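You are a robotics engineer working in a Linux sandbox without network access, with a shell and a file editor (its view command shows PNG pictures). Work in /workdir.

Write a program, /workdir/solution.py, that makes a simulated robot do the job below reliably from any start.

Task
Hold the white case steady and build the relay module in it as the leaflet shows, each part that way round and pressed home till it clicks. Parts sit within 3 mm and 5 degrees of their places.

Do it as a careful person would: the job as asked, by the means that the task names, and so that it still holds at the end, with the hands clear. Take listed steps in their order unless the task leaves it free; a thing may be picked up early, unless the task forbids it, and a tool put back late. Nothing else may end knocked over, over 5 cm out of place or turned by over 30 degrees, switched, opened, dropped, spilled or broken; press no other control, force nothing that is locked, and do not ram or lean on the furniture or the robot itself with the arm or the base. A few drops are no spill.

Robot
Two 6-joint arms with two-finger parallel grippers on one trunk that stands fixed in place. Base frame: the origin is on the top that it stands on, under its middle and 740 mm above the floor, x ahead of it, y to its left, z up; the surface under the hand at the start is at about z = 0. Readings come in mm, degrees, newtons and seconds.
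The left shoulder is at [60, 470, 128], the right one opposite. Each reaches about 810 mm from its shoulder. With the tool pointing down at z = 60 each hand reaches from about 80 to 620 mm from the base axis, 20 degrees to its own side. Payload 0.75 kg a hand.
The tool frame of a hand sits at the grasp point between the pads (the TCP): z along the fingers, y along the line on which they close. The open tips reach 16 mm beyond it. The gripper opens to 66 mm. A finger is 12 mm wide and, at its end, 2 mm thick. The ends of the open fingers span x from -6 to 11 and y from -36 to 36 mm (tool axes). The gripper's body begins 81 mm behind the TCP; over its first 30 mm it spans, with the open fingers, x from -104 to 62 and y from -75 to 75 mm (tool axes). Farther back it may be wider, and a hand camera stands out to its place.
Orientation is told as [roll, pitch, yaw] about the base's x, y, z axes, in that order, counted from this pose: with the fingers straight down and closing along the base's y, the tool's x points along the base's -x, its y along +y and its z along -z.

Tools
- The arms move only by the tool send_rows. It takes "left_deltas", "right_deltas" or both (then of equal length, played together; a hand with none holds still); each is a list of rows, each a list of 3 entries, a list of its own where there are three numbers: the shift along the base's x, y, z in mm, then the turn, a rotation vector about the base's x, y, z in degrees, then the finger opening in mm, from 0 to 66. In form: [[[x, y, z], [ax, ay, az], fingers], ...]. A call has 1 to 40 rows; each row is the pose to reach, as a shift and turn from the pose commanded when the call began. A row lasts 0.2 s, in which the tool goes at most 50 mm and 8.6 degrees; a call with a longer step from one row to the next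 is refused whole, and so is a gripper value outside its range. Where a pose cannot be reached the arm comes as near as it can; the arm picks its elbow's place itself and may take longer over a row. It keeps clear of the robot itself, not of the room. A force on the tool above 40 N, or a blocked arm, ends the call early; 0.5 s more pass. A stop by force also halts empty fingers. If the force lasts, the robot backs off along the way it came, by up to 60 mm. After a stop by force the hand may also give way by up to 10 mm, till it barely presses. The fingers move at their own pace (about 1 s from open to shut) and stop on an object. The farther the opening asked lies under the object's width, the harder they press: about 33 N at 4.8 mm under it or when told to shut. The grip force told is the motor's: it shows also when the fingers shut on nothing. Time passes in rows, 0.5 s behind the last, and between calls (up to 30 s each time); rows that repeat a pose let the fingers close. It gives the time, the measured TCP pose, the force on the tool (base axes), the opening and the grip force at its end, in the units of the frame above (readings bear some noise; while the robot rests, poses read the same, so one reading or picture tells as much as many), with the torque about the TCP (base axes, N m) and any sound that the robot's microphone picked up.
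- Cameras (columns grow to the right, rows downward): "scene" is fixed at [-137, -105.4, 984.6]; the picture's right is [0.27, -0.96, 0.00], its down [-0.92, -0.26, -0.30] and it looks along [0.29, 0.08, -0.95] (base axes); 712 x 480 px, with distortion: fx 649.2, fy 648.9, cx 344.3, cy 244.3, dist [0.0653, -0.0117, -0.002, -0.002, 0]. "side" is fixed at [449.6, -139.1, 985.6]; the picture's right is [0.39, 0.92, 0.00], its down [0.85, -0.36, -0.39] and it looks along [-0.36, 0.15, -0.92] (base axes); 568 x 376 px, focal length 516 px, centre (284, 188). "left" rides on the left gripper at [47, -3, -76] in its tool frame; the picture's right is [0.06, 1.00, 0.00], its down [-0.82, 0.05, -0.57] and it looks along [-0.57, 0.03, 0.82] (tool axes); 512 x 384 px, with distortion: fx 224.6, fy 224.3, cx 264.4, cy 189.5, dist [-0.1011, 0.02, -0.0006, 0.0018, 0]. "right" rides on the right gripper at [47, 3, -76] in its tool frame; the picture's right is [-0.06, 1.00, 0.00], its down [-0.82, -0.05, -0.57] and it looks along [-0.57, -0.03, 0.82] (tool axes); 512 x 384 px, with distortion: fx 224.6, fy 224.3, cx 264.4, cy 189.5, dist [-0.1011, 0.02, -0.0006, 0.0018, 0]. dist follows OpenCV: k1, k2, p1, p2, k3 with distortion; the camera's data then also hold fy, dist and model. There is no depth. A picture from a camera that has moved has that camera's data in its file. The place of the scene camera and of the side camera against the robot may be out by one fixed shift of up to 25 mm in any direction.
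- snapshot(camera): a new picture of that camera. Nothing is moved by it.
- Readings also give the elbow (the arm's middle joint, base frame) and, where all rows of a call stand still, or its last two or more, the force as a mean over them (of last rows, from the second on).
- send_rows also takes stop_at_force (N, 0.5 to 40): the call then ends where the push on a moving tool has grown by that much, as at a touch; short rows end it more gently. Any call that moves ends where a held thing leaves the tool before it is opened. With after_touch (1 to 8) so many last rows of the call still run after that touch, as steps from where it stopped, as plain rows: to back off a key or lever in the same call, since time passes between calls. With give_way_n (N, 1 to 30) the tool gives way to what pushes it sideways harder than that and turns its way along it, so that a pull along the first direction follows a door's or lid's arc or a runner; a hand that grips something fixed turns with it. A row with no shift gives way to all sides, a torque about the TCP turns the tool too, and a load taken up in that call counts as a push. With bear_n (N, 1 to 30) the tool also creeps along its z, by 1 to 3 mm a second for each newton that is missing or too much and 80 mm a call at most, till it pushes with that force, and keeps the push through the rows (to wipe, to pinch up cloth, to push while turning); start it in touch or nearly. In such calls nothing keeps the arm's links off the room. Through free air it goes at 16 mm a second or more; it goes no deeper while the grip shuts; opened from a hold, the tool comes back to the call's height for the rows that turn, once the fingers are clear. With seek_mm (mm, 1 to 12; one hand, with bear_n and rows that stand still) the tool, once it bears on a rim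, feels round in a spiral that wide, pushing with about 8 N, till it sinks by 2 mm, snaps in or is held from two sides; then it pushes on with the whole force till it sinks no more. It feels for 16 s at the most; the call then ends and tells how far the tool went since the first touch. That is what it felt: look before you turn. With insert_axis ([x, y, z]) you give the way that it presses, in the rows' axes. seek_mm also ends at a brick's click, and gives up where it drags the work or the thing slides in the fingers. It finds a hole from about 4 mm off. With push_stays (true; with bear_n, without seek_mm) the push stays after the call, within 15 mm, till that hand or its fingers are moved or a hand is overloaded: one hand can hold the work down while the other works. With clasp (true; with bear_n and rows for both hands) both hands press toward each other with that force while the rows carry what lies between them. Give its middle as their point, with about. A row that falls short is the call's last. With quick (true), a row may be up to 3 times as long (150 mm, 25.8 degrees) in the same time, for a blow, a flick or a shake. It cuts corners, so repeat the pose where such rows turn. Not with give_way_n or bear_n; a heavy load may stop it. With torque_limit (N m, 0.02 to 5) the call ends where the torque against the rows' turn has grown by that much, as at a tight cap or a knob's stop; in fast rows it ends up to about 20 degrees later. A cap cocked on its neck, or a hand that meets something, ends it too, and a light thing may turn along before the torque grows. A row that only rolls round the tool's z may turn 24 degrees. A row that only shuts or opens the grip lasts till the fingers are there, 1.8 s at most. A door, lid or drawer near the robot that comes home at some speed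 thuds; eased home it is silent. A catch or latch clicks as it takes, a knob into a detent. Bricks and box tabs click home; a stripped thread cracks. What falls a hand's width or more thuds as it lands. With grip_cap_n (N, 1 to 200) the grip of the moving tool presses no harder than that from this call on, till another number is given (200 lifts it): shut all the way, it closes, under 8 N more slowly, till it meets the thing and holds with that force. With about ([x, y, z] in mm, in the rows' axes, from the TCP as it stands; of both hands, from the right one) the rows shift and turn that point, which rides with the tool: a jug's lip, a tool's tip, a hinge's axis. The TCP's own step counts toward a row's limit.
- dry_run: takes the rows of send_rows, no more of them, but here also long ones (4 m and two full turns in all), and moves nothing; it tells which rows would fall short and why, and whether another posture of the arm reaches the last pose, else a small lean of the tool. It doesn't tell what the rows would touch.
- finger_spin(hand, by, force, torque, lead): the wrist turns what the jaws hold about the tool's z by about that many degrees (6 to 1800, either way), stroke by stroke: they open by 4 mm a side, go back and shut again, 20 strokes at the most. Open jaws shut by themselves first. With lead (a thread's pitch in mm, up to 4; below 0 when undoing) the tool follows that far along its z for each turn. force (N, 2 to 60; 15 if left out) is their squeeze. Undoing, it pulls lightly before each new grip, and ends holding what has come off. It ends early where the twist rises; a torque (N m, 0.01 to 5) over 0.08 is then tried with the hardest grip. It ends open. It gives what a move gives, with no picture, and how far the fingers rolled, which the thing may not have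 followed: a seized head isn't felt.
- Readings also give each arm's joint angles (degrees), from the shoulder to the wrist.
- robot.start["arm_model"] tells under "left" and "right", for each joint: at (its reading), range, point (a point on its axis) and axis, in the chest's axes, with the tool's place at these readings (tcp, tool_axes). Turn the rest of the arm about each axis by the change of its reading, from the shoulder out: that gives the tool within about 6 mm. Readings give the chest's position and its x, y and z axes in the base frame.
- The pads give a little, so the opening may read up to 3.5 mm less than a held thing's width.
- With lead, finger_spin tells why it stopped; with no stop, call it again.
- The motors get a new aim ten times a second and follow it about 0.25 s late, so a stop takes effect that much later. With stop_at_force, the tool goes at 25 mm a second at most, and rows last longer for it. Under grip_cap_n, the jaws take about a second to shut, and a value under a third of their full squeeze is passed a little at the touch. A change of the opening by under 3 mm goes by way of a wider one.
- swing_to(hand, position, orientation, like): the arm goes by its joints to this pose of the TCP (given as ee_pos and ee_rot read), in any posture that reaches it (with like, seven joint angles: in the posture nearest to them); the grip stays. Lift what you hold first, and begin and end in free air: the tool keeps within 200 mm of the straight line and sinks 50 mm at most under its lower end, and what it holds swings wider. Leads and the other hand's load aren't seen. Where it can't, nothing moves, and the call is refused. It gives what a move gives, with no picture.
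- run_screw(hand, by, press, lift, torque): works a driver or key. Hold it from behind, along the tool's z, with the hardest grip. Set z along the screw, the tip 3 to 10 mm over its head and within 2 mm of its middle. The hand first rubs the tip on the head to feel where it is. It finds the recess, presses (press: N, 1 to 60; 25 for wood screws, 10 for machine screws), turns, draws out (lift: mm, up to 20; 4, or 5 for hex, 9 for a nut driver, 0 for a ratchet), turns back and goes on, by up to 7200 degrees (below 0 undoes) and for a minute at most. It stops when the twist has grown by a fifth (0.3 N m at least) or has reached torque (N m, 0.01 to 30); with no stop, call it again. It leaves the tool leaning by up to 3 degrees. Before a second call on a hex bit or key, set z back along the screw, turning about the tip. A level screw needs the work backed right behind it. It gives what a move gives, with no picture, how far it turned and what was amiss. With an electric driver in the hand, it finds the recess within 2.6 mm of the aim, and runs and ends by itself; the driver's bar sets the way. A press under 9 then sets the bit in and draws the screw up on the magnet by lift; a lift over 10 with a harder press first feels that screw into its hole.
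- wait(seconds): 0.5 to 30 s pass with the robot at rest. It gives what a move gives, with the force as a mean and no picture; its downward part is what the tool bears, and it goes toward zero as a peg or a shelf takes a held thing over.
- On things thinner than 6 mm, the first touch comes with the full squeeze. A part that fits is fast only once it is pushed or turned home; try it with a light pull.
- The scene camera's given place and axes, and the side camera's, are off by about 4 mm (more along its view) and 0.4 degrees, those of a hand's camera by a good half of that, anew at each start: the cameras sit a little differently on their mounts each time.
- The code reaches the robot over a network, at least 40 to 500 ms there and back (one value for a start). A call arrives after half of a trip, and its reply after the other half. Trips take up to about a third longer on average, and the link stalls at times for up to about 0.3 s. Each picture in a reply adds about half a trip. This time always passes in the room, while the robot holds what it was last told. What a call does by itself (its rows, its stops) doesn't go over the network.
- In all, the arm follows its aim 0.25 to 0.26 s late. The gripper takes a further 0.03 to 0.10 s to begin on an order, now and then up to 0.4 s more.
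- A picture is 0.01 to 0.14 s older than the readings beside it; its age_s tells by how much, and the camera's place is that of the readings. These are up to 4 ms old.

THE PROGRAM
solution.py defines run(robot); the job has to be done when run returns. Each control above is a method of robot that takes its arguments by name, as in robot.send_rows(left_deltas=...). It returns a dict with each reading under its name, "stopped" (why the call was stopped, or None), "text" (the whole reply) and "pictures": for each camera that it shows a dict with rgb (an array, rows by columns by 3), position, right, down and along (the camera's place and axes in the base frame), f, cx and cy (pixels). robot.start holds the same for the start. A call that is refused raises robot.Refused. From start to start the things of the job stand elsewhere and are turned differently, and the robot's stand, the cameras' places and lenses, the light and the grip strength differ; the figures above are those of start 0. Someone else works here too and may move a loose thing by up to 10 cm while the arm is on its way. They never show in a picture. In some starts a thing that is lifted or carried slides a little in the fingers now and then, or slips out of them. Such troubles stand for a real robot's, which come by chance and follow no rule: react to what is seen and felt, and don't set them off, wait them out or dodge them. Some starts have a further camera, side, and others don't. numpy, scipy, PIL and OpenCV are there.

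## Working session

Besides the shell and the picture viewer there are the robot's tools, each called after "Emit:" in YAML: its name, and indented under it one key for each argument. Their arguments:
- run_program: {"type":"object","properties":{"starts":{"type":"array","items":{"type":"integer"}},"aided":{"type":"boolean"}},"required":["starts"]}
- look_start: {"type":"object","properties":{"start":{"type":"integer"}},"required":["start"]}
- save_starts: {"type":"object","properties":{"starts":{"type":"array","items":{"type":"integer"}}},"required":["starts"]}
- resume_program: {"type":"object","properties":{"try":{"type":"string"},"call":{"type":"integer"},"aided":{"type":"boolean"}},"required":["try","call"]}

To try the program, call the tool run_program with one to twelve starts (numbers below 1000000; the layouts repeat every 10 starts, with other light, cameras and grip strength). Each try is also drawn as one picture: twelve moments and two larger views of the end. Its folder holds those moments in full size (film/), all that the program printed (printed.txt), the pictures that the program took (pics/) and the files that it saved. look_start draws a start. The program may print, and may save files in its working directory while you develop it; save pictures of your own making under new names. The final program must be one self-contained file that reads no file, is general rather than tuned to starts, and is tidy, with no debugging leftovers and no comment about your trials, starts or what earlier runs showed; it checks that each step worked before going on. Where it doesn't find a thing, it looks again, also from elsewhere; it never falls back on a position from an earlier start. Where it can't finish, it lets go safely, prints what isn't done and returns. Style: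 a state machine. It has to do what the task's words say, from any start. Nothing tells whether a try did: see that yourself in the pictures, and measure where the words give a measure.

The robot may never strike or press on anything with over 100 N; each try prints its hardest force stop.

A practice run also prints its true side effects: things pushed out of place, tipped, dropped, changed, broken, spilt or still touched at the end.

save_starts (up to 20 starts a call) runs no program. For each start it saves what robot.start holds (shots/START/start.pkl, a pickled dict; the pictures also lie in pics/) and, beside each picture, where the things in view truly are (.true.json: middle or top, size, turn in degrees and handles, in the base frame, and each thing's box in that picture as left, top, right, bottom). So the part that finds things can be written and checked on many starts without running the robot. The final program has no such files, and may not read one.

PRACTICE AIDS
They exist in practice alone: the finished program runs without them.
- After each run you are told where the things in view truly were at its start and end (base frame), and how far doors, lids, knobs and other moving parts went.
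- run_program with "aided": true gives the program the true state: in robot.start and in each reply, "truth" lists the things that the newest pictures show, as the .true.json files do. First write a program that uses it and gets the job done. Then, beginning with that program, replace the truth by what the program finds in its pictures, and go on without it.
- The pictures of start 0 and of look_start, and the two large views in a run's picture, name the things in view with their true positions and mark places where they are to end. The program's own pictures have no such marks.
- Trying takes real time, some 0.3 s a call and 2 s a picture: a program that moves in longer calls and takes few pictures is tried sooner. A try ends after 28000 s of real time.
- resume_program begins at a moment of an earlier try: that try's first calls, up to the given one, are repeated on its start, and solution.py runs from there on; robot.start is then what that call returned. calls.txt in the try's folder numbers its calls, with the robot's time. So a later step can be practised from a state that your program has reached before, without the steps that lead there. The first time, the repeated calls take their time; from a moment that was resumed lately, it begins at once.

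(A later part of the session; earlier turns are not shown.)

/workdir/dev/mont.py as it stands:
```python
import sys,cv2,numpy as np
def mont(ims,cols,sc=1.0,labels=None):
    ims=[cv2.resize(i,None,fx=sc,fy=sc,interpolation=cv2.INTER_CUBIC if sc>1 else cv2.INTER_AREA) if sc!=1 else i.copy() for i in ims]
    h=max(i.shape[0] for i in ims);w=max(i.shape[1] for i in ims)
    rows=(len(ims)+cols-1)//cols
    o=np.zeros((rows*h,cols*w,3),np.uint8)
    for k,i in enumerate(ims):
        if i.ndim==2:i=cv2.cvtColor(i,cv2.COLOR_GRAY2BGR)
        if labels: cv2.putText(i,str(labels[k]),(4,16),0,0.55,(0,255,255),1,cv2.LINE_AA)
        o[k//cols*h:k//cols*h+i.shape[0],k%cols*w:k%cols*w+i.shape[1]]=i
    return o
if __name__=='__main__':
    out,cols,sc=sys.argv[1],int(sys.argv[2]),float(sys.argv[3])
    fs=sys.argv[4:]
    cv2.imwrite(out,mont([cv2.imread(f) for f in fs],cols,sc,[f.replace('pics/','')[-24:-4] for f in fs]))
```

```bash
cd /workdir; ls runs/027_start26 | head -50; cat runs/027_start26/trace.txt | cut -c1-220 | sed -n 1,400p | grep -v "rate " | tail -120
```

```text
calls.txt
ck_111.pkl
ck_127.pkl
ck_131.pkl
ck_135.pkl
ck_145.pkl
ck_151.pkl
ck_155.pkl
ck_159.pkl
ck_168.pkl
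ck_180.pkl
ck_184.pkl
ck_188.pkl
ck_199.pkl
ck_209.pkl
ck_213.pkl
ck_217.pkl
ck_228.pkl
ck_230.pkl
ck_232.pkl
ck_241.pkl
ck_247.pkl
ck_249.pkl
ck_251.pkl
ck_260.pkl
ck_268.pkl
ck_270.pkl
ck_272.pkl
ck_281.pkl
ck_290.pkl
ck_292.pkl
ck_294.pkl
ck_303.pkl
ck_309.pkl
ck_311.pkl
ck_313.pkl
ck_323.pkl
ck_332.pkl
ck_334.pkl
ck_336.pkl
ck_345.pkl
ck_351.pkl
ck_353.pkl
ck_355.pkl
ck_364.pkl
ck_370.pkl
ck_372.pkl
ck_38.pkl
ck_48.pkl
ck_61.pkl
CK 188 (188) HOLD orange relay 2 328s
CK 188 (188) PICK orange relay 2 328s
   see 192 tray sup 0.77 n 362 [ 1.   0.4 -0.7  0.2 -0.3 -0.3] tilt 1.5 z 1.6
   see 192 orange relay 2 sup 0.90 n 36 [-0.4 -0.7 -2.9 -0.   0.  -0.1] tilt 1.5 z 5.4
   see 199 orange relay 2 sup 0.80 n 40 [-0.8 -0.2 -1.2 -0.1  0.6 -0.1] tilt 0.8 z 52.5
CK 199 (199) ALIGN orange relay 2 347s
   see 201 orange relay 2 sup 0.79 n 40 [-0.  0. -0.  0.  0.  0.] tilt 0.4 z 56.6
   see 203 orange relay 2 sup 0.87 n 40 [ 0.1 -0.  -0.1 -0.  -0.  -0. ] tilt 0.7 z 25.7
   see 203 case sup 0.79 n 456 [-0.2  0.4  0.1  0.1  0.1 -0. ] tilt 0.7 z -0.5
  offset 203 13.8 [-0.9 -0.2  0. ] [-0.  -0.2 -0.4]
   see 207 orange relay 2 sup 0.73 n 36 [ 0.  -0.  -0.1 -0.  -0.  -0. ] tilt 0.4 z 20.5
   see 207 case sup 0.76 n 439 [-0.3  0.3 -0.4 -0.   0.1  0. ] tilt 0.8 z -0.9
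  offset 207 9.0 [-0.7  0.3  0. ] [ 0.4 -0.1  0.5]
   see 209 orange relay 2 sup 0.84 n 34 [ 0.1  0.  -0.1 -0.  -0.  -0. ] tilt 0.4 z 20.0
   see 209 case sup 0.76 n 437 [-0.2  0.1  0.5  0.   0.1 -0. ] tilt 0.8 z -0.4
  offset 209 8.0 [ 0.4 -0.3  0. ] [ 0.2 -0.3  0.4]
CK 209 (209) PRESS orange relay 2 363s
  offset 211 2.5 [0.5 0.5 0. ] [ 0.3 -0.1  0.1]
  ! 212 ['heard: snap']
   see 213 orange relay 2 sup 0.74 n 18 [ 0.1  0.  -0.  -0.   0.  -0. ] tilt 0.2 z 11.7
   see 213 case sup 0.75 n 436 [ 0.5  0.1 -0.1  0.   0.   0. ] tilt 0.8 z -0.6
  offset 213 -0.2 [0.4 0.  0. ] [ 0.7 -0.6  0.7]
CK 213 (213) RELEASE orange relay 2 369s
   see 217 case sup 0.84 n 576 [ 0.1 -0.7 -0.6  0.  -0.4  0.1] tilt 0.6 z -1.2
   see 217 orange relay 2 sup 0.86 n 41 [ 0.1 -0.1  0.3  0.1  0.4  0.2] tilt 0.7 z 11.6
CK 217 (217) CHOOSE converter 376s
  plan 15 take 16 converter y0p-0 hold 15 y180p22 x -101
CK 217 (217) HOLD converter 376s
CK 217 (217) PICK converter 376s
   see 221 tray sup 0.80 n 349 [ 0.7  0.9 -0.6 -0.1 -0.6 -0.1] tilt 0.6 z -0.9
   see 221 converter sup 0.61 n 62 [ 0.4 -0.2 -1.2 -0.  -0.   0.1] tilt 0.6 z 2.5
   see 228 converter sup 0.73 n 64 [ 0.3 -0.2 -0.  -0.   0.2  0.1] tilt 0.6 z 50.7
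CK 228 (228) ALIGN converter 401s
   see 230 converter sup 0.75 n 64 [-0. -0. -0. -0.  0.  0.] tilt 0.8 z 58.5
ALIGN: the case is not where it was
CK 230 (230) RECOVER converter 407s
CK 232 (232) CHOOSE converter 410s
  plan 15 take 16 converter y0p-0 hold 15 y180p22 x -101
CK 232 (232) FIND converter 410s
 chart [-0.9  0.3 -0.1 -0.5  3.6 -1.6  0.2  0.2  0.1  1.3 -0.9 -2.8] [-11.   11.8  -7.1] [('tray', 236, -234, -88), ('case', 180, 29, -65), ('hood', 189, 258, -120), ('leaflet', 440, -9, -97), ('plug 1', 39, -228, -55), 
CK 241 (241) CHOOSE converter 432s
  plan 15 take 16 converter y-0p-0 hold 15 y180p15 x -99
CK 241 (241) HOLD converter 432s
   see 245 case sup 0.73 n 272 [-0.4 -0.3 -0.8  0.2  0.1  0. ] tilt 0.8 z -0.3
CK 247 (247) PICK converter 442s
CK 247 (247) ALIGN converter 442s
   see 249 converter sup 0.74 n 64 [ 0.1 -0.   0.   0.  -0.   0. ] tilt 0.7 z 56.1
ALIGN: the case is not where it was
CK 249 (249) RECOVER converter 451s
CK 251 (251) CHOOSE converter 455s
  plan 15 take 16 converter y-0p-0 hold 15 y180p15 x -99
CK 251 (251) FIND converter 455s
 chart [-0.8  0.4 -0.1 -0.5  3.6 -1.5  0.2  0.2  0.1  1.3 -0.9 -2.8] [-11.2  11.9  -7.1] [('tray', 236, -234, -88), ('case', 181, 29, -65), ('hood', 189, 258, -120), ('leaflet', 440, -9, -97), ('plug 1', 39, -228, -55), 
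CK 260 (260) CHOOSE converter 473s
  plan 15 take 16 converter y-0p-0 hold 15 y180p15 x -99
CK 260 (260) HOLD converter 474s
   see 264 case sup 0.73 n 273 [-0.3 -0.8 -0.5  0.2  0.2 -0.1] tilt 0.8 z -0.2
CK 268 (268) PICK converter 484s
CK 268 (268) ALIGN converter 484s
   see 270 converter sup 0.73 n 64 [ 0.2 -0.   0.1  0.  -0.   0. ] tilt 0.8 z 56.2
ALIGN: the case is not where it was
CK 270 (270) RECOVER converter 492s
CK 272 (272) CHOOSE converter 496s
  plan 15 take 16 converter y-0p-0 hold 15 y180p15 x -99
CK 272 (272) FIND converter 496s
 chart [-0.8  0.4 -0.1 -0.5  3.6 -1.5  0.2  0.2  0.1  1.3 -0.9 -2.8] [-11.2  11.9  -7.2] [('tray', 236, -234, -88), ('case', 181, 29, -65), ('hood', 189, 258, -120), ('leaflet', 440, -9, -97), ('plug 1', 39, -228, -55), 
CK 281 (281) CHOOSE converter 516s
  plan 15 take 16 converter y-0p-0 hold 15 y180p15 x -99
CK 281 (281) HOLD converter 516s
   see 285 case sup 0.76 n 255 [-0.6 -1.  -0.6  0.1  0.3 -0.2] tilt 0.8 z -0.1
CK 290 (290) PICK converter 528s
CK 290 (290) ALIGN converter 528s
   see 292 converter sup 0.69 n 64 [ 0.3 -0.   0.1  0.  -0.   0. ] tilt 0.8 z 56.0
ALIGN: the case is not where it was
CK 292 (292) RECOVER converter 536s
CK 294 (294) CHOOSE converter 540s
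  plan 15 take 16 converter y-0p-0 hold 15 y180p15 x -99
CK 294 (294) FIND converter 540s
 chart [-0.8  0.4 -0.1 -0.5  3.6 -1.6  0.2  0.2  0.1  1.3 -0.9 -2.8] [-11.3  11.9  -7.2] [('tray', 236, -234, -88), ('case', 181, 29, -65), ('hood', 189, 258, -120), ('leaflet', 440, -9, -97), ('plug 1', 39, -228, -55), 
CK 303 (303) CHOOSE converter 559s
  plan 15 take 16 converter y-0p-0 hold 15 y180p15 x -99
CK 303 (303) HOLD converter 559s
   see 307 case sup 0.75 n 259 [-0.6 -0.8 -0.7  0.1 -0.1 -0.2] tilt 0.8 z -0.3
CK 309 (309) PICK converter 568s
CK 309 (309) ALIGN converter 568s
   see 311 converter sup 0.58 n 66 [-0.3 -0.  -0.1  0.  -0.  -0. ] tilt 0.4 z 56.4
ALIGN: the case is not where it was
CK 311 (311) RECOVER converter 576s
CK 313 (313) CHOOSE converter 579s
  plan 15 take 16 converter y-0p-0 hold 15 y180p15 x -99
CK 313 (313) FIND converter 579s
 chart [-0.9  0.4 -0.1 -0.5  3.6 -1.6  0.2  0.2  0.1  1.3 -0.8 -2.7] [-11.3  11.8  -7.2] [('tray', 236, -234, -88), ('case', 180, 29, -65), ('hood', 189, 258, -120), ('leaflet', 441, -10, -97), ('plug 1', 39, -228, -55),
CK 323 (323) CHOOSE converter 600s
  plan 15 take 16 converter y-0p-0 hold 15 y180p15 x -99
CK 323 (323) HOLD converter 600s
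   see 327 case sup 0.74 n 257 [-0.2 -0.8 -0.5 -0.  -0.1 -0.1] tilt 0.7 z -0.2
CK 332 (332) PICK converter 611s
CK 332 (332) ALIGN converter 611s
   see 334 converter sup 0.61 n 66 [-0.1 -0.  -0.   0.  -0.  -0. ] tilt 0.4 z 56.0
ALIGN: the case is not where it was
CK 334 (334) RECOVER converter 620s
CK 336 (336) CHOOSE converter 624s
  plan 15 take 16 converter y-0p-0 hold 15 y180p15 x -99
CK 336 (336) FIND converter 624s
 chart [-0.9  0.4 -0.1 -0.5  3.5 -1.6  0.2  0.2  0.1  1.3 -0.8 -2.7] [-11.4  11.8  -7.3] [('tray', 236, -235, -88), ('case', 180, 28, -64), ('hood', 189, 258, -120), ('leaflet', 441, -10, -97), ('plug 1', 39, -228, -55),
CK 345 (345) CHOOSE converter 644s
  plan 15 take 16 converter y-0p-0 hold 15 y180p15 x -99
CK 345 (345) HOLD converter 644s
   see 349 case sup 0.74 n 271 [-0.4 -0.5 -1.  -0.   0.2 -0.1] tilt 0.9 z -0.7
CK 351 (351) PICK converter 654s
CK 351 (351) ALIGN converter 654s
   see 353 converter sup 0.64 n 66 [-0. -0. -0.  0. -0.  0.] tilt 0.8 z 54.7
ALIGN: the case is not where it was
CK 353 (353) RECOVER converter 662s
CK 355 (355) CHOOSE converter 666s
  plan 15 take 16 converter y-0p-0 hold 15 y180p15 x -99
CK 355 (355) FIND converter 666s
 chart [-0.9  0.4 -0.1 -0.5  3.5 -1.6  0.2  0.2  0.1  1.3 -0.8 -2.7] [-11.4  11.7  -7.3] [('tray', 236, -235, -88), ('case', 180, 28, -64), ('hood', 189, 258, -120), ('leaflet', 441, -10, -97), ('plug 1', 39, -228, -55),
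CK 364 (364) CHOOSE converter 686s
  plan 15 take 16 converter y-0p-0 hold 15 y180p15 x -99
```

```bash
cd /workdir; cat dev/sh.py dev/ld.py; cat dev/leads.py; cat dev/replay.py
```

```text
"""python sh.py run call... : overlays of the fits made in those pictures"""
from ld import *
import os
def sh(run,calls,sc=1.5,cols=3,crop=None,lines=True,out='a',gamma=.75):
    d=sorted(glob.glob(f'/workdir/runs/{run}*'))[0];s,l=load(d);N=pickle.load(open(d+'/notes.pkl','rb'));ims=[]
    for c in calls:
        o=cv2.resize((255*(bgr(pic(l,c-1))/255)**gamma).astype(np.uint8),None,fx=sc,fy=sc,interpolation=cv2.INTER_CUBIC)
        for n in N:
            if n.get('call')==c-1 and lines:
                for p,q,w in zip(n['a'].astype(float),n['b'].astype(float),n['w']):cv2.line(o,tuple(np.round(((p+.5)*sc-.5)*16).astype(int)),tuple(np.round(((q+.5)*sc-.5)*16).astype(int)),(0,255,255) if w>.45 else (0,0,255),1,cv2.LINE_AA,4)
        if crop:o=o[int(crop[1]*sc):int(crop[3]*sc),int(crop[0]*sc):int(crop[2]*sc)]
        ims.append(o)
    cv2.imwrite(f'/workdir/v/{out}.png',mont(ims,cols,1,calls))
if __name__=='__main__':
    kw=dict(a.split('=') for a in sys.argv[2:] if '=' in a)
    sh(sys.argv[1],[int(a) for a in sys.argv[2:] if '=' not in a],**{k:eval(v) for k,v in kw.items()})
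import pickle,glob,sys,cv2,numpy as np
from mont import mont
def load(run):
    d=glob.glob(f'/workdir/runs/{run:03d}_*')[0] if isinstance(run,int) else run
    return unpack(pickle.load(open(d+'/log.pkl','rb')))
def unpack(x):
    for n,k,r in x[1]:
        for p in r.get('pictures',{}).values():
            if p['rgb'].ndim<3:p['rgb']=cv2.imdecode(p['rgb'],1)
    return x
def pic(l,i): 
    return list(l[i][2]['pictures'].values())[0]
def bgr(p): return p['rgb'][...,::-1].copy()
exec(open('replay.py').read())
def table(run,ck,a,b,hand='right'):
    s,l=logof(run)
    global REC
    if ck:job,_=at(run,0,ck)
    else:job=Job(Fake(s))
    arm=job.arms[hand];aim=arm.aim;np.set_printoptions(precision=2,suppress=True,linewidth=200,floatmode='fixed',sign='+');print('droop',arm.droop)
    for i,(n,k,r) in enumerate(l[:b]):
        q0,p0=arm.reading.copy(),arm.read_pose
        if 'left_ee_pos' in r:arm.read(r)
        if n=='swing_to' and k['hand']==hand:aim=tcp_at(hand,np.delete(k['like'],2))
        elif n=='send_rows' and hand+'_deltas' in k:
            x=k[hand+'_deltas'][-1];aim=stepped(aim,np.r_[x[0],x[1]])
            if 'is now the measured' in r['text']:aim=arm.read_pose
        elif norm(arm.reading-q0)<.05:continue
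        if i>=a-1:
            qa=arm.solve(aim)
            print(i+1,n[:4],len(k.get(hand+'_deltas',[])),'moved',arm.reading-q0,'lead',qa-arm.reading,'dp',step_between(p0,arm.read_pose)[:3].round(1),arm.force.round(0))
    print(arm.reading,arm.band())
table(sys.argv[1],(sys.argv[2],int(sys.argv[3])) if sys.argv[2]!='-' else None,int(sys.argv[4]),int(sys.argv[5]),*sys.argv[6:])
"""offline: job+view at a snapshot call of a run"""
import pickle,glob,json,time,sys
exec(open('/tmp/lib.py').read())
from mont import mont
from ld import load
class Fake:
    def __init__(s,start):s.start=start;s.Refused=Exception;s.log=[];s.notes=[];s.base=0;s.t0=time.time()
def logof(run):return load(sorted(glob.glob(f'/workdir/runs/{run}*'))[0])
def at(run,call,ck):
    global REC
    s,l=logof(run);REC=r=Fake(s);job=restore(*ck)
    for n,k,rep in l[:call]:
        if 'left_ee_pos' in rep:
            for a in job.arms.values():a.read(rep)
    if l[call-1][0]!='snapshot':return job,None
    r.snapshot=lambda camera:l[call-1][2]
    cam=l[call-1][1]['camera']
    if cam in HANDS:return job,job.look(job.arms[cam])
    v=job.snapshot(cam);v.eye=Eye(job.chart,cam,v.given);return job,v
def draw(view,fits,sc=1.5,gamma=.75):
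    o=cv2.resize((255*(view.rgb[...,::-1]/255)**gamma).astype(np.uint8),None,fx=sc,fy=sc,interpolation=cv2.INTER_CUBIC)
    for f in fits:
        e=f.edges
        if e is None:continue
        a=view.project(apply(f.pose,e.points-e.halves*.5));b=view.project(apply(f.pose,e.points+e.halves*.5))
        for p,q,w in zip(a,b,e.weight):cv2.line(o,tuple(np.round(((p+.5)*sc-.5)*16).astype(int)),tuple(np.round(((q+.5)*sc-.5)*16).astype(int)),(0,255,255) if w>.45 else (0,0,255),1,cv2.LINE_AA,4)
    return o
```

```bash
cd /workdir; grep -n "rate" runs/027_start26/trace.txt | grep -v "scene\|side" | sed -n 1,70p | cut -c1-140; cd dev; python sh.py 027_start26 201 230 209 213 sc=1.5 cols=2
```

```text
8:   rate 12 right tray q 0.66 sup 0.83 at [ 242. -242.    2.] -90 tilt 3.2
13:   rate 14 left case q 0.72 sup 0.82 at [181.   6.  -0.] -65 tilt 3.4
18:   rate 16 left board q 0.63 sup 0.83 at [-25. 220.  11.] -109 tilt 1.7
19:   rate 16 left board q 0.39 sup 0.61 at [-25. 220.  12.] 72 tilt 1.8
26:   rate 18 left hood q 0.86 sup 0.98 at [189. 256.  -3.] -121 tilt 1.5
27:   rate 18 left hood q 0.44 sup 0.59 at [155. 201.  -3.] 60 tilt 1.1
50:   rate 20 right plug 1 q 0.72 sup 0.80 at [  45. -239.    2.] -56 tilt 2.6
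51:   rate 20 right plug 1 q 0.47 sup 0.60 at [  11. -311.   -3.] -94 tilt 2.0
52:   rate 20 right plug 1 q 0.64 sup 0.73 at [  10. -311.    6.] 88 tilt 1.1
53:   rate 20 right plug 1 q 0.38 sup 0.48 at [ -40. -257.    2.] -103 tilt 0.6
54:   rate 20 right plug 1 q 0.26 sup 0.36 at [ -39. -259.   -2.] 53 tilt 0.1
55:   rate 20 right plug 1 q 0.00 sup 0.00 at [   4. -167.    0.] 31 tilt 0.0
56:   rate 22 right plug 3 q 0.00 sup 0.01 at [ -3. -74.   0.] 77 tilt 0.0
57:   rate 22 right plug 3 q 0.00 sup 0.00 at [ 172. -103.    0.] -2 tilt 0.0
58:   rate 22 right plug 3 q 0.00 sup 0.00 at [ 173. -105.    0.] -91 tilt 0.0
59:   rate 22 right plug 3 q 0.00 sup 0.00 at [ 174. -105.    0.] 93 tilt 0.0
60:   rate 24 left plug 3 q 0.00 sup 0.00 at [109. -68.  -0.] -175 tilt 0.0
61:   rate 24 left plug 3 q 0.00 sup 0.00 at [109. -65.   0.] -2 tilt 0.0
62:   rate 24 left plug 3 q 0.00 sup 0.00 at [301. -37.  -0.] 175 tilt 0.0
63:   rate 24 left plug 3 q 0.00 sup 0.00 at [307. -35.   7.] -101 tilt 0.0
64:   rate 26 right plug 3 q 0.82 sup 0.91 at [  83. -134.    2.] -93 tilt 0.6
65:   rate 26 right plug 3 q 0.45 sup 0.52 at [  83. -135.    5.] 87 tilt 1.3
66:   rate 26 right plug 3 q 0.22 sup 0.28 at [  82. -129.   -1.] -53 tilt 0.3
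67:   rate 26 right plug 3 q 0.03 sup 0.05 at [134. -69.  -0.] 51 tilt 0.0
68:   rate 28 left plug 4 q 0.00 sup 0.00 at [293. 180.  -0.] -165 tilt 0.0
69:   rate 28 left plug 4 q 0.00 sup 0.00 at [293. 181.  -0.] 17 tilt 0.0
70:   rate 28 left plug 4 q 0.00 sup 0.00 at [296. 179.  -0.] 135 tilt 0.0
71:   rate 30 right plug 4 q 0.00 sup 0.00 at [ 136. -210.    6.] 64 tilt 0.2
72:   rate 30 right plug 4 q 0.00 sup 0.00 at [ 137. -207.    6.] -30 tilt 0.2
73:   rate 30 right plug 4 q 0.00 sup 0.00 at [ 137. -215.    0.] 151 tilt 0.0
74:   rate 32 left plug 4 q 0.04 sup 0.07 at [280. 354.  -0.] 45 tilt 0.0
75:   rate 32 left plug 4 q 0.00 sup 0.00 at [281. 357.   0.] 139 tilt 0.0
76:   rate 32 left plug 4 q 0.00 sup 0.00 at [282. 356.  -0.] -141 tilt 0.0
77:   rate 34 left plug 4 q 0.12 sup 0.18 at [ 65. -93.   0.] 175 tilt 0.0
78:   rate 34 left plug 4 q 0.00 sup 0.00 at [ 68. -92.  -0.] 91 tilt 0.0
79:   rate 34 left plug 4 q 0.00 sup 0.00 at [ 71. -91.   0.] -41 tilt 0.0
80:   rate 36 left plug 4 q 0.00 sup 0.00 at [-19. 105.   6.] -175 tilt 0.3
81:   rate 36 left plug 4 q 0.01 sup 0.01 at [-17. 113.   0.] -4 tilt 0.0
82:   rate 36 left plug 4 q 0.01 sup 0.01 at [160. 145.   0.] -173 tilt 0.0
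83:   rate 38 right plug 4 q 0.59 sup 0.68 at [ -43. -255.   -1.] -108 tilt 1.2
88:   rate 41 right case q 0.67 sup 0.83 at [183.  30.  -1.] -66 tilt 1.1
91:   rate 50 left case q 0.78 sup 0.85 at [182.  30.   1.] -67 tilt 1.1
93:   rate 54 left board q 0.60 sup 0.79 at [-24. 226.  13.] -109 tilt 0.5
94:   rate 54 left board q 0.59 sup 0.79 at [-24. 226.  13.] -109 tilt 0.5
122:   rate 91 left case q 0.62 sup 0.81 at [180.  33.   2.] -66 tilt 0.6
125:   rate 100 right tray q 0.61 sup 0.77 at [ 237. -231.   -1.] -88 tilt 0.3
126:   rate 100 right tray q 0.61 sup 0.77 at [ 237. -231.   -1.] -88 tilt 0.3
127:   rate 100 right tray q 0.62 sup 0.77 at [ 237. -231.   -1.] -88 tilt 0.2
133:   rate 113 right case q 0.64 sup 0.77 at [181.  31.   0.] -66 tilt 0.3
159:   rate 137 right tray q 0.61 sup 0.76 at [ 237. -231.   -1.] -88 tilt 0.2
160:   rate 137 right tray q 0.63 sup 0.76 at [ 237. -231.   -1.] -88 tilt 0.2
161:   rate 137 right tray q 0.61 sup 0.75 at [ 237. -232.   -1.] -88 tilt 0.3
167:   rate 147 right case q 0.65 sup 0.77 at [182.  30.  -0.] -66 tilt 0.6
187:   rate 161 right tray q 0.65 sup 0.78 at [ 237. -233.    1.] -89 tilt 0.5
193:   rate 170 right case q 0.62 sup 0.80 at [182.  30.  -0.] -66 tilt 0.9
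216:   rate 190 right tray q 0.69 sup 0.79 at [ 237. -234.    3.] -89 tilt 1.3
222:   rate 201 right case q 0.53 sup 0.82 at [181.  29.  -1.] -66 tilt 0.7
223:   rate 201 right case q 0.55 sup 0.82 at [181.  29.  -1.] -66 tilt 0.8
224:   rate 201 right case q 0.29 sup 0.48 at [181.  27.   2.] -71 tilt 6.8
247:   rate 219 right tray q 0.66 sup 0.84 at [ 234. -235.   -0.] -89 tilt 0.9
253:   rate 230 right case q 0.37 sup 0.70 at [180.  29.  -0.] -65 tilt 1.2
264:   rate 241 left case q 0.54 sup 0.81 at [181.  29.   1.] -65 tilt 0.4
265:   rate 241 left case q 0.21 sup 0.37 at [116. 157.   4.] 173 tilt 0.5
270:   rate 243 left case q 0.47 sup 0.74 at [182.  29.   1.] -65 tilt 0.5
271:   rate 243 left case q 0.44 sup 0.74 at [182.  29.   1.] -65 tilt 0.7
276:   rate 249 right case q 0.35 sup 0.69 at [181.  29.  -0.] -66 tilt 1.4
277:   rate 249 right case q 0.12 sup 0.29 at [171.  47.   2.] -58 tilt 3.2
285:   rate 260 left case q 0.52 sup 0.79 at [181.  29.   1.] -65 tilt 0.4
286:   rate 260 left case q 0.22 sup 0.35 at [115. 155.   3.] 175 tilt 0.8
291:   rate 262 left case q 0.50 sup 0.74 at [182.  30.   0.] -65 tilt 0.5
```

View /workdir/v/a.png

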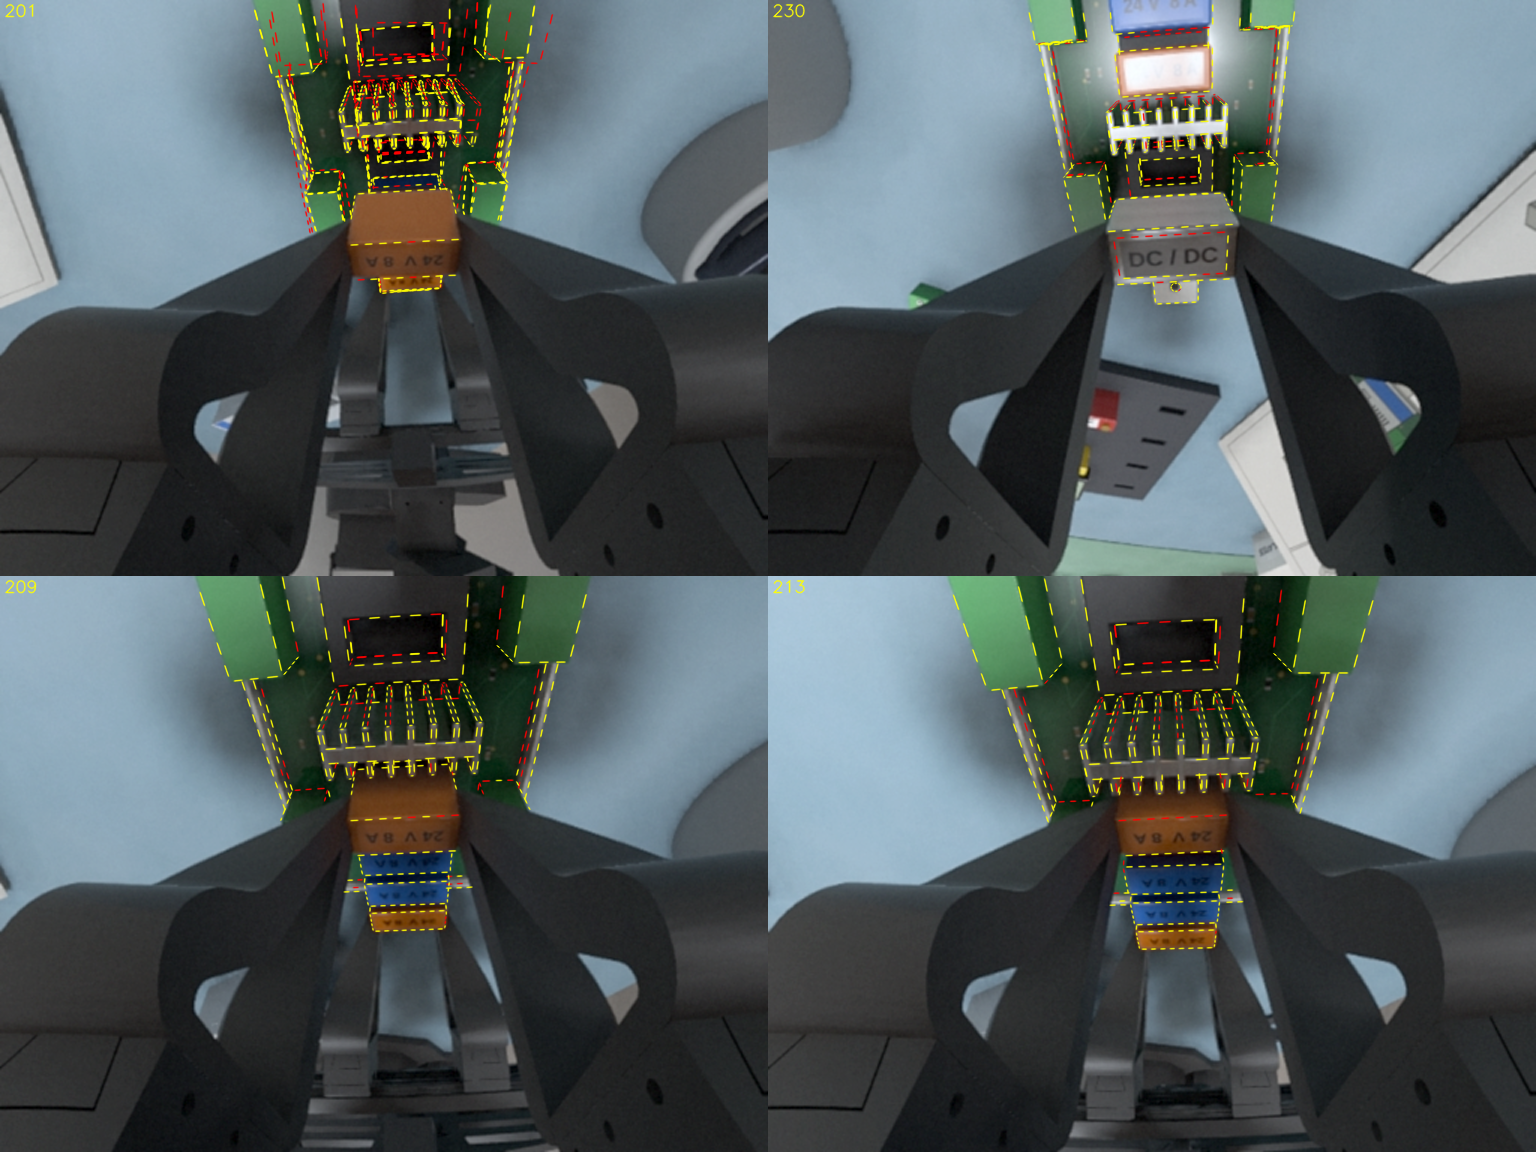

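```bash
cd /workdir; grep -v "rate " runs/027_start28/trace.txt | cut -c1-250 | grep -n "" | sed -n '1,12p'; echo ...;  grep -v "rate " runs/027_start28/trace.txt | cut -c1-330 | tail -62
```

```text
1:CK 8 (8) FIND board 8s
2: chart [ 0.2  0.3  0.2  0.4  1.   3.2 -0.3  0.1  0.3 -0.2  2.1 -0.6] [ -6.  -13.1  -7.5] [('tray', 229, -249, -87), ('case', 165, -6, -90), ('board', 52, 296, -71), ('hood', 187, 268, -103), ('leaflet', 477, 9, -79), ('plug 1', -18, -126, -65), ('plu
3:CK 22 (22) CHOOSE board 81s
4:  plan 12 take 14 board y90p-30 hold 14 y0p28 x 101
5:CK 22 (22) HOLD board 81s
6:   see 27 case sup 0.81 n 244 [ 0.1  0.8 -0.5 -0.   0.3 -0.2] tilt 1.1 z -1.2
7:CK 29 (29) PICK board 90s
8:   see 33 case sup 0.75 n 414 [ 0.4 -0.1  0.2 -0.2  0.1  0. ] tilt 0.3 z 0.2
9:   see 37 board sup 0.81 n 543 [-0.1 -0.2  0.1  0.1  0.1  0.1] tilt 0.7 z 12.8
10:   see 44 board sup 0.20 n 469 [-0.   0.  -2.  -0.5 -0.2  0. ] tilt 1.8 z 53.6
11:   see 44 board sup 0.20 n 482 [ 0.2 -0.4 -2.6  1.4  0.3 -0.3] tilt 1.9 z 52.9
12:CK 44 (44) ALIGN board 116s
...
  plan 16 take 16 display y180p-0 hold 16 y0p-45 x -99
CK 359 (359) HOLD display 672s
   see 367 case sup 0.89 n 112 [ 0.8  0.7 -0.4  0.  -0.5  0.2] tilt 0.7 z 0.2
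CK 373 (373) PICK display 690s
   see 377 tray sup 0.83 n 253 [ 0.5 -0.1 -0.8 -0.4  0.1 -0. ] tilt 1.5 z -1.1
   see 377 display sup 0.81 n 127 [-0.3 -0.1 -0.1 -0.  -0.   0.3] tilt 1.5 z 4.2
   see 382 display sup 0.83 n 117 [-0.5  0.1 -0.8 -0.1  0.4 -0.1] tilt 1.3 z 51.9
CK 382 (382) ALIGN display 723s
   see 384 display sup 0.88 n 117 [ 0.1  0.  -0.1 -0.  -0.  -0. ] tilt 0.7 z 95.1
   see 386 display sup 0.87 n 117 [ 0.1 -0.  -0.1 -0.  -0.  -0. ] tilt 0.8 z 66.5
   see 386 case sup 0.77 n 432 [-0.1 -0.2  0.2  0.   0.   0. ] tilt 0.9 z -0.5
  offset 386 17.0 [ 0.5 -0.5  0. ] [-0.3 -0.2 -0.3]
   see 388 display sup 0.86 n 117 [ 0.1  0.  -0.1 -0.  -0.  -0. ] tilt 0.9 z 59.6
   see 388 case sup 0.77 n 441 [-0.   0.2  0.1  0.1  0.  -0. ] tilt 0.9 z -0.4
  offset 388 10.1 [-0.5 -0.3  0. ] [-0.2 -0.1 -0.3]
CK 388 (388) PRESS display 746s
  ! 390 ['heard: snap']
   see 391 display sup 0.91 n 116 [ 0.1 -0.  -0.1 -0.  -0.1 -0. ] tilt 1.3 z 49.3
   see 391 case sup 0.77 n 423 [ 0.6 -0.3 -0.3 -0.2  0.1  0. ] tilt 1.1 z -0.7
  offset 391 0.1 [-2.3  0.4  0. ] [0.5 0.4 0.1]
CK 391 (391) RELEASE display 754s
   see 395 case sup 0.85 n 666 [-0.3  0.1  0.1  0.2 -1.2  0. ] tilt 0.2 z -0.6
   see 395 display sup 0.98 n 114 [-0.6  0.1 -0.9  0.   0.1  0.2] tilt 0.1 z 49.2
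CK 395 (395) CHOOSE front plug 1 764s
  plan 8 take 9 plug 1 y90p-6 hold 15 y60p24 x -33
CK 395 (395) HOLD front plug 1 764s
CK 399 (399) PICK front plug 1 771s
   see 403 plug 1 sup 0.81 n 108 [-0.6  0.5 -1.4 -0.3 -0.1 -0.4] tilt 2.5 z -2.1
   see 410 plug 1 sup 0.68 n 96 [ 0.  -0.   0.1  0.2 -0.  -0. ] tilt 2.6 z 46.6
CK 410 (410) BRACE front plug 1 785s
   see 416 case sup 0.72 n 285 [ 0.2 -0.2 -0.4 -0.   0.6  0.2] tilt 1.5 z -1.5
CK 420 (420) ALIGN front plug 1 802s
  ! 421 ['right hand out of reach, approached as far as the arm can: row 13 (row 13: the arm would meet the other arm; short by 10.0 mm and 1.0 degrees)']
ALIGN: the right arm was held up: out of reach
CK 421 (421) RECOVER front plug 1 810s
CK 421 (421) CHOOSE front plug 1 810s
  plan 8 take 9 plug 1 y90p-6 hold 15 y60p24 x -33
CK 421 (421) HOLD front plug 1 810s
  ! 423 ['left hand out of reach, approached as far as the arm can: row 2 (row 2: the arm would meet the other arm; short by 10.0 mm and 1.0 degrees)']
HOLD: the left arm was held up: out of reach
CK 423 (423) RECOVER front plug 1 815s
  ! 425 ['left hand out of reach, approached as far as the arm can: row 1 (row 1: the arm would meet the other arm; short by 5.0 mm and 1.0 degrees)']
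RECOVER: the left arm was held up: out of reach
CK 425 (425) RECOVER front plug 1 818s
  ! 427 ['left hand out of reach, approached as far as the arm can: row 1 (row 1: the arm would meet the other arm; short by 6.0 mm and 1.0 degrees)']
RECOVER: the left arm was held up: out of reach
CK 427 (427) RECOVER front plug 1 820s
  ! 429 ['left hand out of reach, approached as far as the arm can: row 1 (row 1: the arm would meet the other arm; short by 6.0 mm and 1.0 degrees)']
RECOVER: the left arm was held up: out of reach
CK 429 (429) RECOVER front plug 1 822s
  ! 431 ['left hand out of reach, approached as far as the arm can: row 1 (row 1: the arm would meet the other arm; short by 6.0 mm and 1.0 degrees)']
RECOVER: the left arm was held up: out of reach
CK 431 (431) RECOVER front plug 1 824s
  ! 433 ['left hand out of reach, approached as far as the arm can: row 1 (row 1: the arm would meet the other arm; short by 5.0 mm and 1.0 degrees)']
RECOVER: the left arm was held up: out of reach
CK 433 (433) RECOVER front plug 1 826s
  ! 435 ['left hand out of reach, approached as far as the arm can: row 1 (row 1: the arm would meet the other arm; short by 5.0 mm and 1.0 degrees)']
RECOVER: the left arm was held up: out of reach
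CK 435 (435) FINISH front plug 1 828s
 chart [ 0.2  0.6 -0.1  0.2  0.8  3.4 -0.5  0.1  0.4 -0.1  2.4 -1.4] [ -4.8 -15.   -7.3] [('tray', 230, -251, -87), ('case', 166, -5, -90), ('leaflet', 479, 7, -79), ('plug 2', 71, -179, -123), ('plug 3', -4, -292, 77), ('plug 4', 10, -224, 80)]
Not done: front plug 1, front plug 2, back plug 1, back plug 2
real 838s cpu 64s
```

```bash
cd /workdir; cat runs/027_start22/trace.txt | cut -c1-330 | awk '/CHOOSE front plug 1/{f=1} f' | head -150
```

```text
CK 358 (358) CHOOSE front plug 1 688s
  plan 10 take 10 plug 1 y-90p-6 hold 16 y-120p-44 x -31
CK 358 (358) HOLD front plug 1 688s
HOLD: no free way for the left arm
CK 361 (361) RECOVER front plug 1 694s
CK 366 (366) CHOOSE front plug 1 698s
  plan 10 take 10 plug 1 y-90p-6 hold 16 y-120p-44 x -31
CK 366 (366) HOLD front plug 1 699s
CK 367 (367) PICK front plug 1 704s
   rate 369 right plug 1 q 0.86 sup 0.94 at [  58. -215.   -0.] 101 tilt 0.2
   see 371 plug 1 sup 0.90 n 88 [-0.1 -0.4 -1.1 -1.5 -0.2 -0.5] tilt 1.4 z -1.5
   see 376 plug 1 sup 0.83 n 79 [-0.1 -0.4 -0.5 -0.2 -0.   0. ] tilt 1.8 z 45.3
CK 376 (376) BRACE front plug 1 716s
   rate 379 left case q 0.66 sup 0.74 at [173.  28.  -1.] -57 tilt 0.2
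   see 382 case sup 0.73 n 169 [ 0.9 -0.1  3.  -3.7 -0.3  0.2] tilt 3.6 z 2.6
CK 386 (386) ALIGN front plug 1 737s
   see 388 plug 1 sup 0.80 n 80 [ 0.   0.2 -0.2  0.   0.   0. ] tilt 0.5 z 54.6
   rate 388 right case q 0.67 sup 0.84 at [173.  26.  -1.] -56 tilt 0.4
   see 390 plug 1 sup 0.77 n 80 [ 0.   0.2 -0.2  0.  -0.  -0. ] tilt 0.5 z 12.2
   see 390 case sup 0.78 n 108 [ 0.1  0.1  0.   0.  -0.1  0.1] tilt 0.3 z -0.6
  offset 390 16.2 [ 0.9  0.  -2.9] [-0.2 -0.2  0.1]
   see 394 plug 1 sup 0.81 n 72 [ 0.   0.2 -0.2  0.  -0.  -0. ] tilt 0.3 z 15.1
   see 394 case sup 0.86 n 94 [ 0.1  0.1  0.2  0.1 -0.1  0.1] tilt 0.2 z -0.3
  offset 394 10.8 [ 0.5  0.  -0.1] [-0.1  0.  -0.4]
CK 394 (394) PRESS front plug 1 764s
  ! 397 ['heard: snap']
   see 399 plug 1 sup 0.78 n 56 [ 0.   0.2 -0.1  0.  -0.  -0. ] tilt 0.4 z 15.7
   see 399 case sup 0.90 n 66 [ 0.5 -1.8 -0.2  0.2 -0.   0.5] tilt 0.0 z -0.5
  offset 399 0.6 [0.2 0.  0.8] [ 0.3 -0.3 -0. ]
CK 399 (399) RELEASE front plug 1 775s
   see 402 case sup 0.85 n 266 [ 0.2 -0.3  1.  -0.2  0.2 -0. ] tilt 0.3 z 0.4
   see 402 plug 1 sup 0.94 n 54 [-0.2 -0.1 -0.3  0.2 -0.  -0.1] tilt 0.1 z 15.9
CK 402 (402) CHOOSE front plug 2 781s
  plan 16 take 16 plug 2 y-90p-0 hold 16 y-90p-44 x 37
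CK 402 (402) HOLD front plug 2 782s
CK 405 (405) PICK front plug 2 789s
   rate 407 right plug 2 q 0.81 sup 0.93 at [  94. -155.   -0.] -122 tilt 0.4
   see 409 plug 2 sup 0.90 n 88 [ 0.1 -0.5 -0.9 -1.2  0.1  0.8] tilt 1.3 z -1.0
   see 414 plug 2 sup 0.76 n 79 [-0.1 -0.1 -1.  -0.2 -0.  -0.1] tilt 1.3 z 44.6
CK 414 (414) BRACE front plug 2 800s
   rate 417 left case q 0.61 sup 0.71 at [172.  25.  -0.] -55 tilt 0.3
   rate 417 left case q 0.62 sup 0.70 at [172.  25.  -0.] -55 tilt 0.3
   see 420 case sup 0.81 n 199 [ 0.3 -1.  -0.5  0.3  0.2 -0.5] tilt 0.1 z -1.2
CK 424 (424) ALIGN front plug 2 821s
   see 426 plug 2 sup 0.84 n 78 [ 0.  -0.2  0.1  0.  -0.  -0. ] tilt 0.2 z 53.3
   rate 426 right case q 0.54 sup 0.76 at [172.  24.  -0.] -56 tilt 0.4
   rate 426 right case q 0.53 sup 0.76 at [172.  24.  -0.] -56 tilt 0.5
   rate 426 right case q 0.21 sup 0.35 at [172.  24.   2.] -59 tilt 6.8
   see 428 plug 2 sup 0.77 n 78 [ 0.  -0.2  0.1  0.  -0.  -0. ] tilt 0.3 z 14.9
   see 428 case sup 0.71 n 216 [-0.1 -0.2 -0.6  0.1  0.1  0. ] tilt 0.3 z -0.8
  offset 428 15.7 [-0.5  0.  -0.2] [-0.  -0.1  0. ]
   see 432 plug 2 sup 0.77 n 78 [ 0.  -0.2  0.1  0.  -0.  -0. ] tilt 0.4 z 13.7
   see 432 case sup 0.78 n 219 [-0.   0.2  0.2  0.1 -0.1 -0. ] tilt 0.2 z -0.6
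  offset 432 11.9 [ 0.8  0.  -1.5] [-0.1  0.2  0.3]
   see 434 plug 2 sup 0.85 n 78 [-0.  -0.2  0.1  0.  -0.  -0. ] tilt 0.3 z 14.8
   see 434 case sup 0.83 n 220 [ 0.3 -0.1 -0.1  0.1 -0.1 -0.1] tilt 0.2 z -0.7
  offset 434 10.6 [-0.4  0.  -0.2] [0.1 0.5 0. ]
CK 434 (434) PRESS front plug 2 857s
  ! 437 ['heard: snap']
   see 439 plug 2 sup 0.89 n 52 [-0.  -0.2  0.1  0.  -0.  -0. ] tilt 0.9 z 14.0
   see 439 case sup 0.73 n 204 [ 1.6 -1.6  0.1  0.   0.   0.5] tilt 0.2 z -0.5
  offset 439 0.6 [ 0.2  0.  -1.2] [ 0.2 -0.7 -0.3]
CK 439 (439) RELEASE front plug 2 874s
   see 442 case sup 0.84 n 400 [0.  0.2 0.2 0.1 0.1 0. ] tilt 0.1 z -0.3
   see 442 plug 2 sup 0.93 n 54 [-0.2 -0.3 -0.2  0.2 -0.  -0.2] tilt 0.2 z 15.0
CK 442 (442) CHOOSE back plug 1 880s
  plan 5 take 14 plug 3 y-90p-0 hold 7 y-90p14 x -10
CK 442 (442) HOLD back plug 1 881s
CK 445 (445) PICK back plug 1 888s
   rate 447 right plug 3 q 0.79 sup 0.91 at [  26. -154.    0.] -121 tilt 0.6
   see 449 plug 3 sup 0.04 n 88 [-0.2 -1.8  0.2 -0.   0.   0.2] tilt 0.6 z 0.4
   see 449 plug 3 sup 0.04 n 88 [-0.3 -1.7  0.4 -0.   0.1  0.3] tilt 0.5 z 0.5
PICK: the plug 3 is not where it was
CK 449 (449) RECOVER back plug 1 893s
CK 454 (454) CHOOSE back plug 1 897s
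  plan 5 take 14 plug 3 y-90p-0 hold 7 y-90p14 x -10
CK 454 (454) FIND back plug 1 897s
   rate 457 scene plug 3 q 0.46 sup 0.55 at [ 70. -87.   0.] -28 tilt 0.3
   rate 457 scene plug 3 q 0.80 sup 0.91 at [ 71. -88.  -0.] -125 tilt 0.6
   rate 457 scene plug 3 q 0.60 sup 0.69 at [ 71. -87.  -0.] 63 tilt 0.5
   rate 457 side plug 3 q 0.59 sup 0.69 at [ 67. -85.  -1.] 59 tilt 0.7
   rate 457 side plug 3 q 0.65 sup 0.76 at [ 69. -86.  -0.] -70 tilt 0.6
   rate 457 side plug 3 q 0.57 sup 0.67 at [ 67. -88.  -1.] -170 tilt 0.1
   rate 459 right plug 3 q 0.51 sup 0.67 at [ 72. -89.   1.] 58 tilt 0.2
   rate 459 right plug 3 q 0.06 sup 0.08 at [ 163. -131.    0.] -50 tilt 0.0
   rate 459 right plug 3 q 0.39 sup 0.53 at [ 71. -87.   1.] -18 tilt 0.9
 chart [-0.5 -0.1 -0.1  1.7  2.9  1.1 -0.7 -0.1  0.6  1.9  1.8 -4.5] [-14.2  11.6  -2.8] [('tray', 242, -286, -125), ('case', 174, 26, -56), ('leaflet', 453, 97, -103), ('plug 3', 71, -89, 59), ('plug 4', 47, -277, 57)]
CK 459 (459) CHOOSE back plug 1 922s
  plan 5 take 13 plug 3 y-90p-0 hold 7 y-90p14 x -10
CK 459 (459) MAKE_ROOM back plug 1 927s
   rate 462 right case q 0.73 sup 0.86 at [172.  21.  -0.] -56 tilt 0.3
   see 464 case sup 0.76 n 181 [-0.8  0.7  1.4  0.5  1.2 -0.1] tilt 1.2 z 1.6
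   rate 474 right case q 0.67 sup 0.80 at [195.  21.   1.] -55 tilt 0.1
 chart [-0.5 -0.1 -0.1  1.7  2.9  1.1 -0.8 -0.1  0.6  2.   1.8 -4.4] [-14.5  12.2  -2.9] [('tray', 242, -286, -125), ('case', 195, 21, -55), ('leaflet', 453, 97, -103), ('plug 3', 70, -88, 59), ('plug 4', 47, -277, 57)]
CK 474 (474) CHOOSE back plug 1 952s
  plan 11 take 16 plug 4 y-90p-6 hold 11 y-60p24 x -8
CK 474 (474) HOLD back plug 1 952s
CK 474 (474) PICK back plug 1 952s
   rate 476 right plug 4 q 0.78 sup 0.94 at [  47. -277.    0.] 55 tilt 0.3
   see 478 plug 4 sup 0.92 n 88 [-0.  -0.4 -0.9 -0.8 -0.  -0.9] tilt 0.9 z -0.8
   see 483 plug 4 sup 0.83 n 78 [-0.  -0.5 -0.7 -0.1  0.   0.1] tilt 1.2 z 46.7
CK 483 (483) BRACE back plug 1 964s
   rate 486 left case q 0.62 sup 0.76 at [192.  19.   0.] -55 tilt 0.8
   see 489 case sup 0.68 n 300 [ 0.2  1.3  1.8  2.4 -0.2  0.1] tilt 1.8 z 2.1
CK 494 (494) ALIGN back plug 1 980s
   see 496 plug 4 sup 0.79 n 78 [-0.   0.  -0.1 -0.   0.   0. ] tilt 0.9 z 44.0
   rate 496 right case q 0.67 sup 0.85 at [194.  21.   0.] -55 tilt 0.6
   see 498 plug 4 sup 0.82 n 78 [-0.  0. -0.  0.  0.  0.] tilt 0.7 z 15.5
   see 498 case sup 0.83 n 154 [-0.7  0.2 -0.6  0.1 -0.2 -0.2] tilt 0.4 z -0.5
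  offset 498 15.6 [-1.7  0.   0.7] [ 0.   0.4 -0. ]
   see 502 plug 4 sup 0.80 n 78 [-0.  0. -0. -0.  0.  0.] tilt 0.7 z 18.6
   see 502 case sup 0.88 n 166 [-0.   0.2 -0.3  0.1 -0.1 -0.1] tilt 0.2 z -0.9
  offset 502 11.3 [-1.4  0.   4.1] [-0.   0.6  0.2]
   see 505 plug 4 sup 0.81 n 70 [-0.  0. -0.  0.  0.  0.] tilt 0.7 z 14.1
   see 505 case sup 0.84 n 153 [ 0.2  0.1  0.3 -0.  -0.   0. ] tilt 0.2 z -0.5
  offset 505 10.5 [-0.3  0.  -0.7] [-0.4  0.2  0.2]
   see 509 plug 4 sup 0.81 n 69 [-0.   0.1 -0.   0.   0.   0. ] tilt 0.4 z 13.3
   see 509 case sup 0.88 n 131 [ 0.1  0.2  0.  -0.   0.  -0.2] tilt 0.3 z -0.5
  offset 509 10.3 [ 0.3  0.  -1.4] [-0.1 -0.2  0.6]
   see 512 plug 4 sup 0.84 n 70 [-0.   0.1 -0.   0.   0.   0. ] tilt 0.2 z 14.5
   see 512 case sup 0.91 n 131 [ 0.1 -0.1 -0.1  0.  -0.1 -0. ] tilt 0.2 z -0.6
  offset 512 11.0 [-0.1  0.  -0.2] [ 0.  -0.1  0.1]
CK 512 (512) PRESS back plug 1 1012s
  ! 515 ['stopped in row 4 (left hand): the arm was blocked (hand on something outside); the commanded pose is now the measured one']
   see 517 plug 4 sup 0.91 n 38 [ 0. -0.  0.  0.  0.  0.] tilt 0.9 z 13.7
   see 517 case sup 0.51 n 155 [-1.6  1.8  0.2 -0.   0.   3.4] tilt 0.3 z -0.5
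  offset 517 -0.3 [ 0.9  0.  -1.2] [-0.6  0.3 -3.5]
PRESS: the plug 4 did not click home
CK 518 (518) RECOVER back plug 1 1028s
CK 520 (520) CHOOSE back plug 1 1032s
  plan 11 take 16 plug 4 y-90p-6 hold 11 y-60p24 x -8
CK 520 (520) HOLD back plug 1 1033s
  ! 522 ['left hand out of reach, approached as far as the arm can: row 4 (row 4: the arm would meet the other arm; short by 5.0 mm and 0.0 degrees)']
HOLD: the left arm was held up: out of reach
CK 522 (522) RECOVER back plug 1 1037s
  ! 524 ['left hand out of reach, approached as far as the arm can: row 1 (row 1: the arm would meet the other arm; short by 5.0 mm and 1.0 degrees)']
RECOVER: the left arm was held up: out of reach
CK 524 (524) RECOVER back plug 1 1038s
  ! 526 ['left hand out of reach, approached as far as the arm can: row 1 (row 1: the arm would meet the other arm; short by 5.0 mm and 1.0 degrees)']
RECOVER: the left arm was held up: out of reach
CK 526 (526) RECOVER back plug 1 1039s
  ! 528 ['left hand out of reach, approached as far as the arm can: row 1 (row 1: the arm would meet the other arm; short by 6.0 mm and 1.0 degrees)']
RECOVER: the left arm was held up: out of reach
CK 528 (528) RECOVER back plug 1 1040s
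  ! 530 ['left hand out of reach, approached as far as the arm can: row 1 (row 1: the arm would meet the other arm; short by 5.0 mm and 1.0 degrees)']
RECOVER: the left arm was held up: out of reach
CK 530 (530) RECOVER back plug 1 1042s
  ! 532 ['left hand out of reach, approached as far as the arm can: row 1 (row 1: the arm would meet the other arm; short by 6.0 mm and 1.0 degrees)']
RECOVER: the left arm was held up: out of reach
CK 532 (532) FINISH back plug 1 1043s
```

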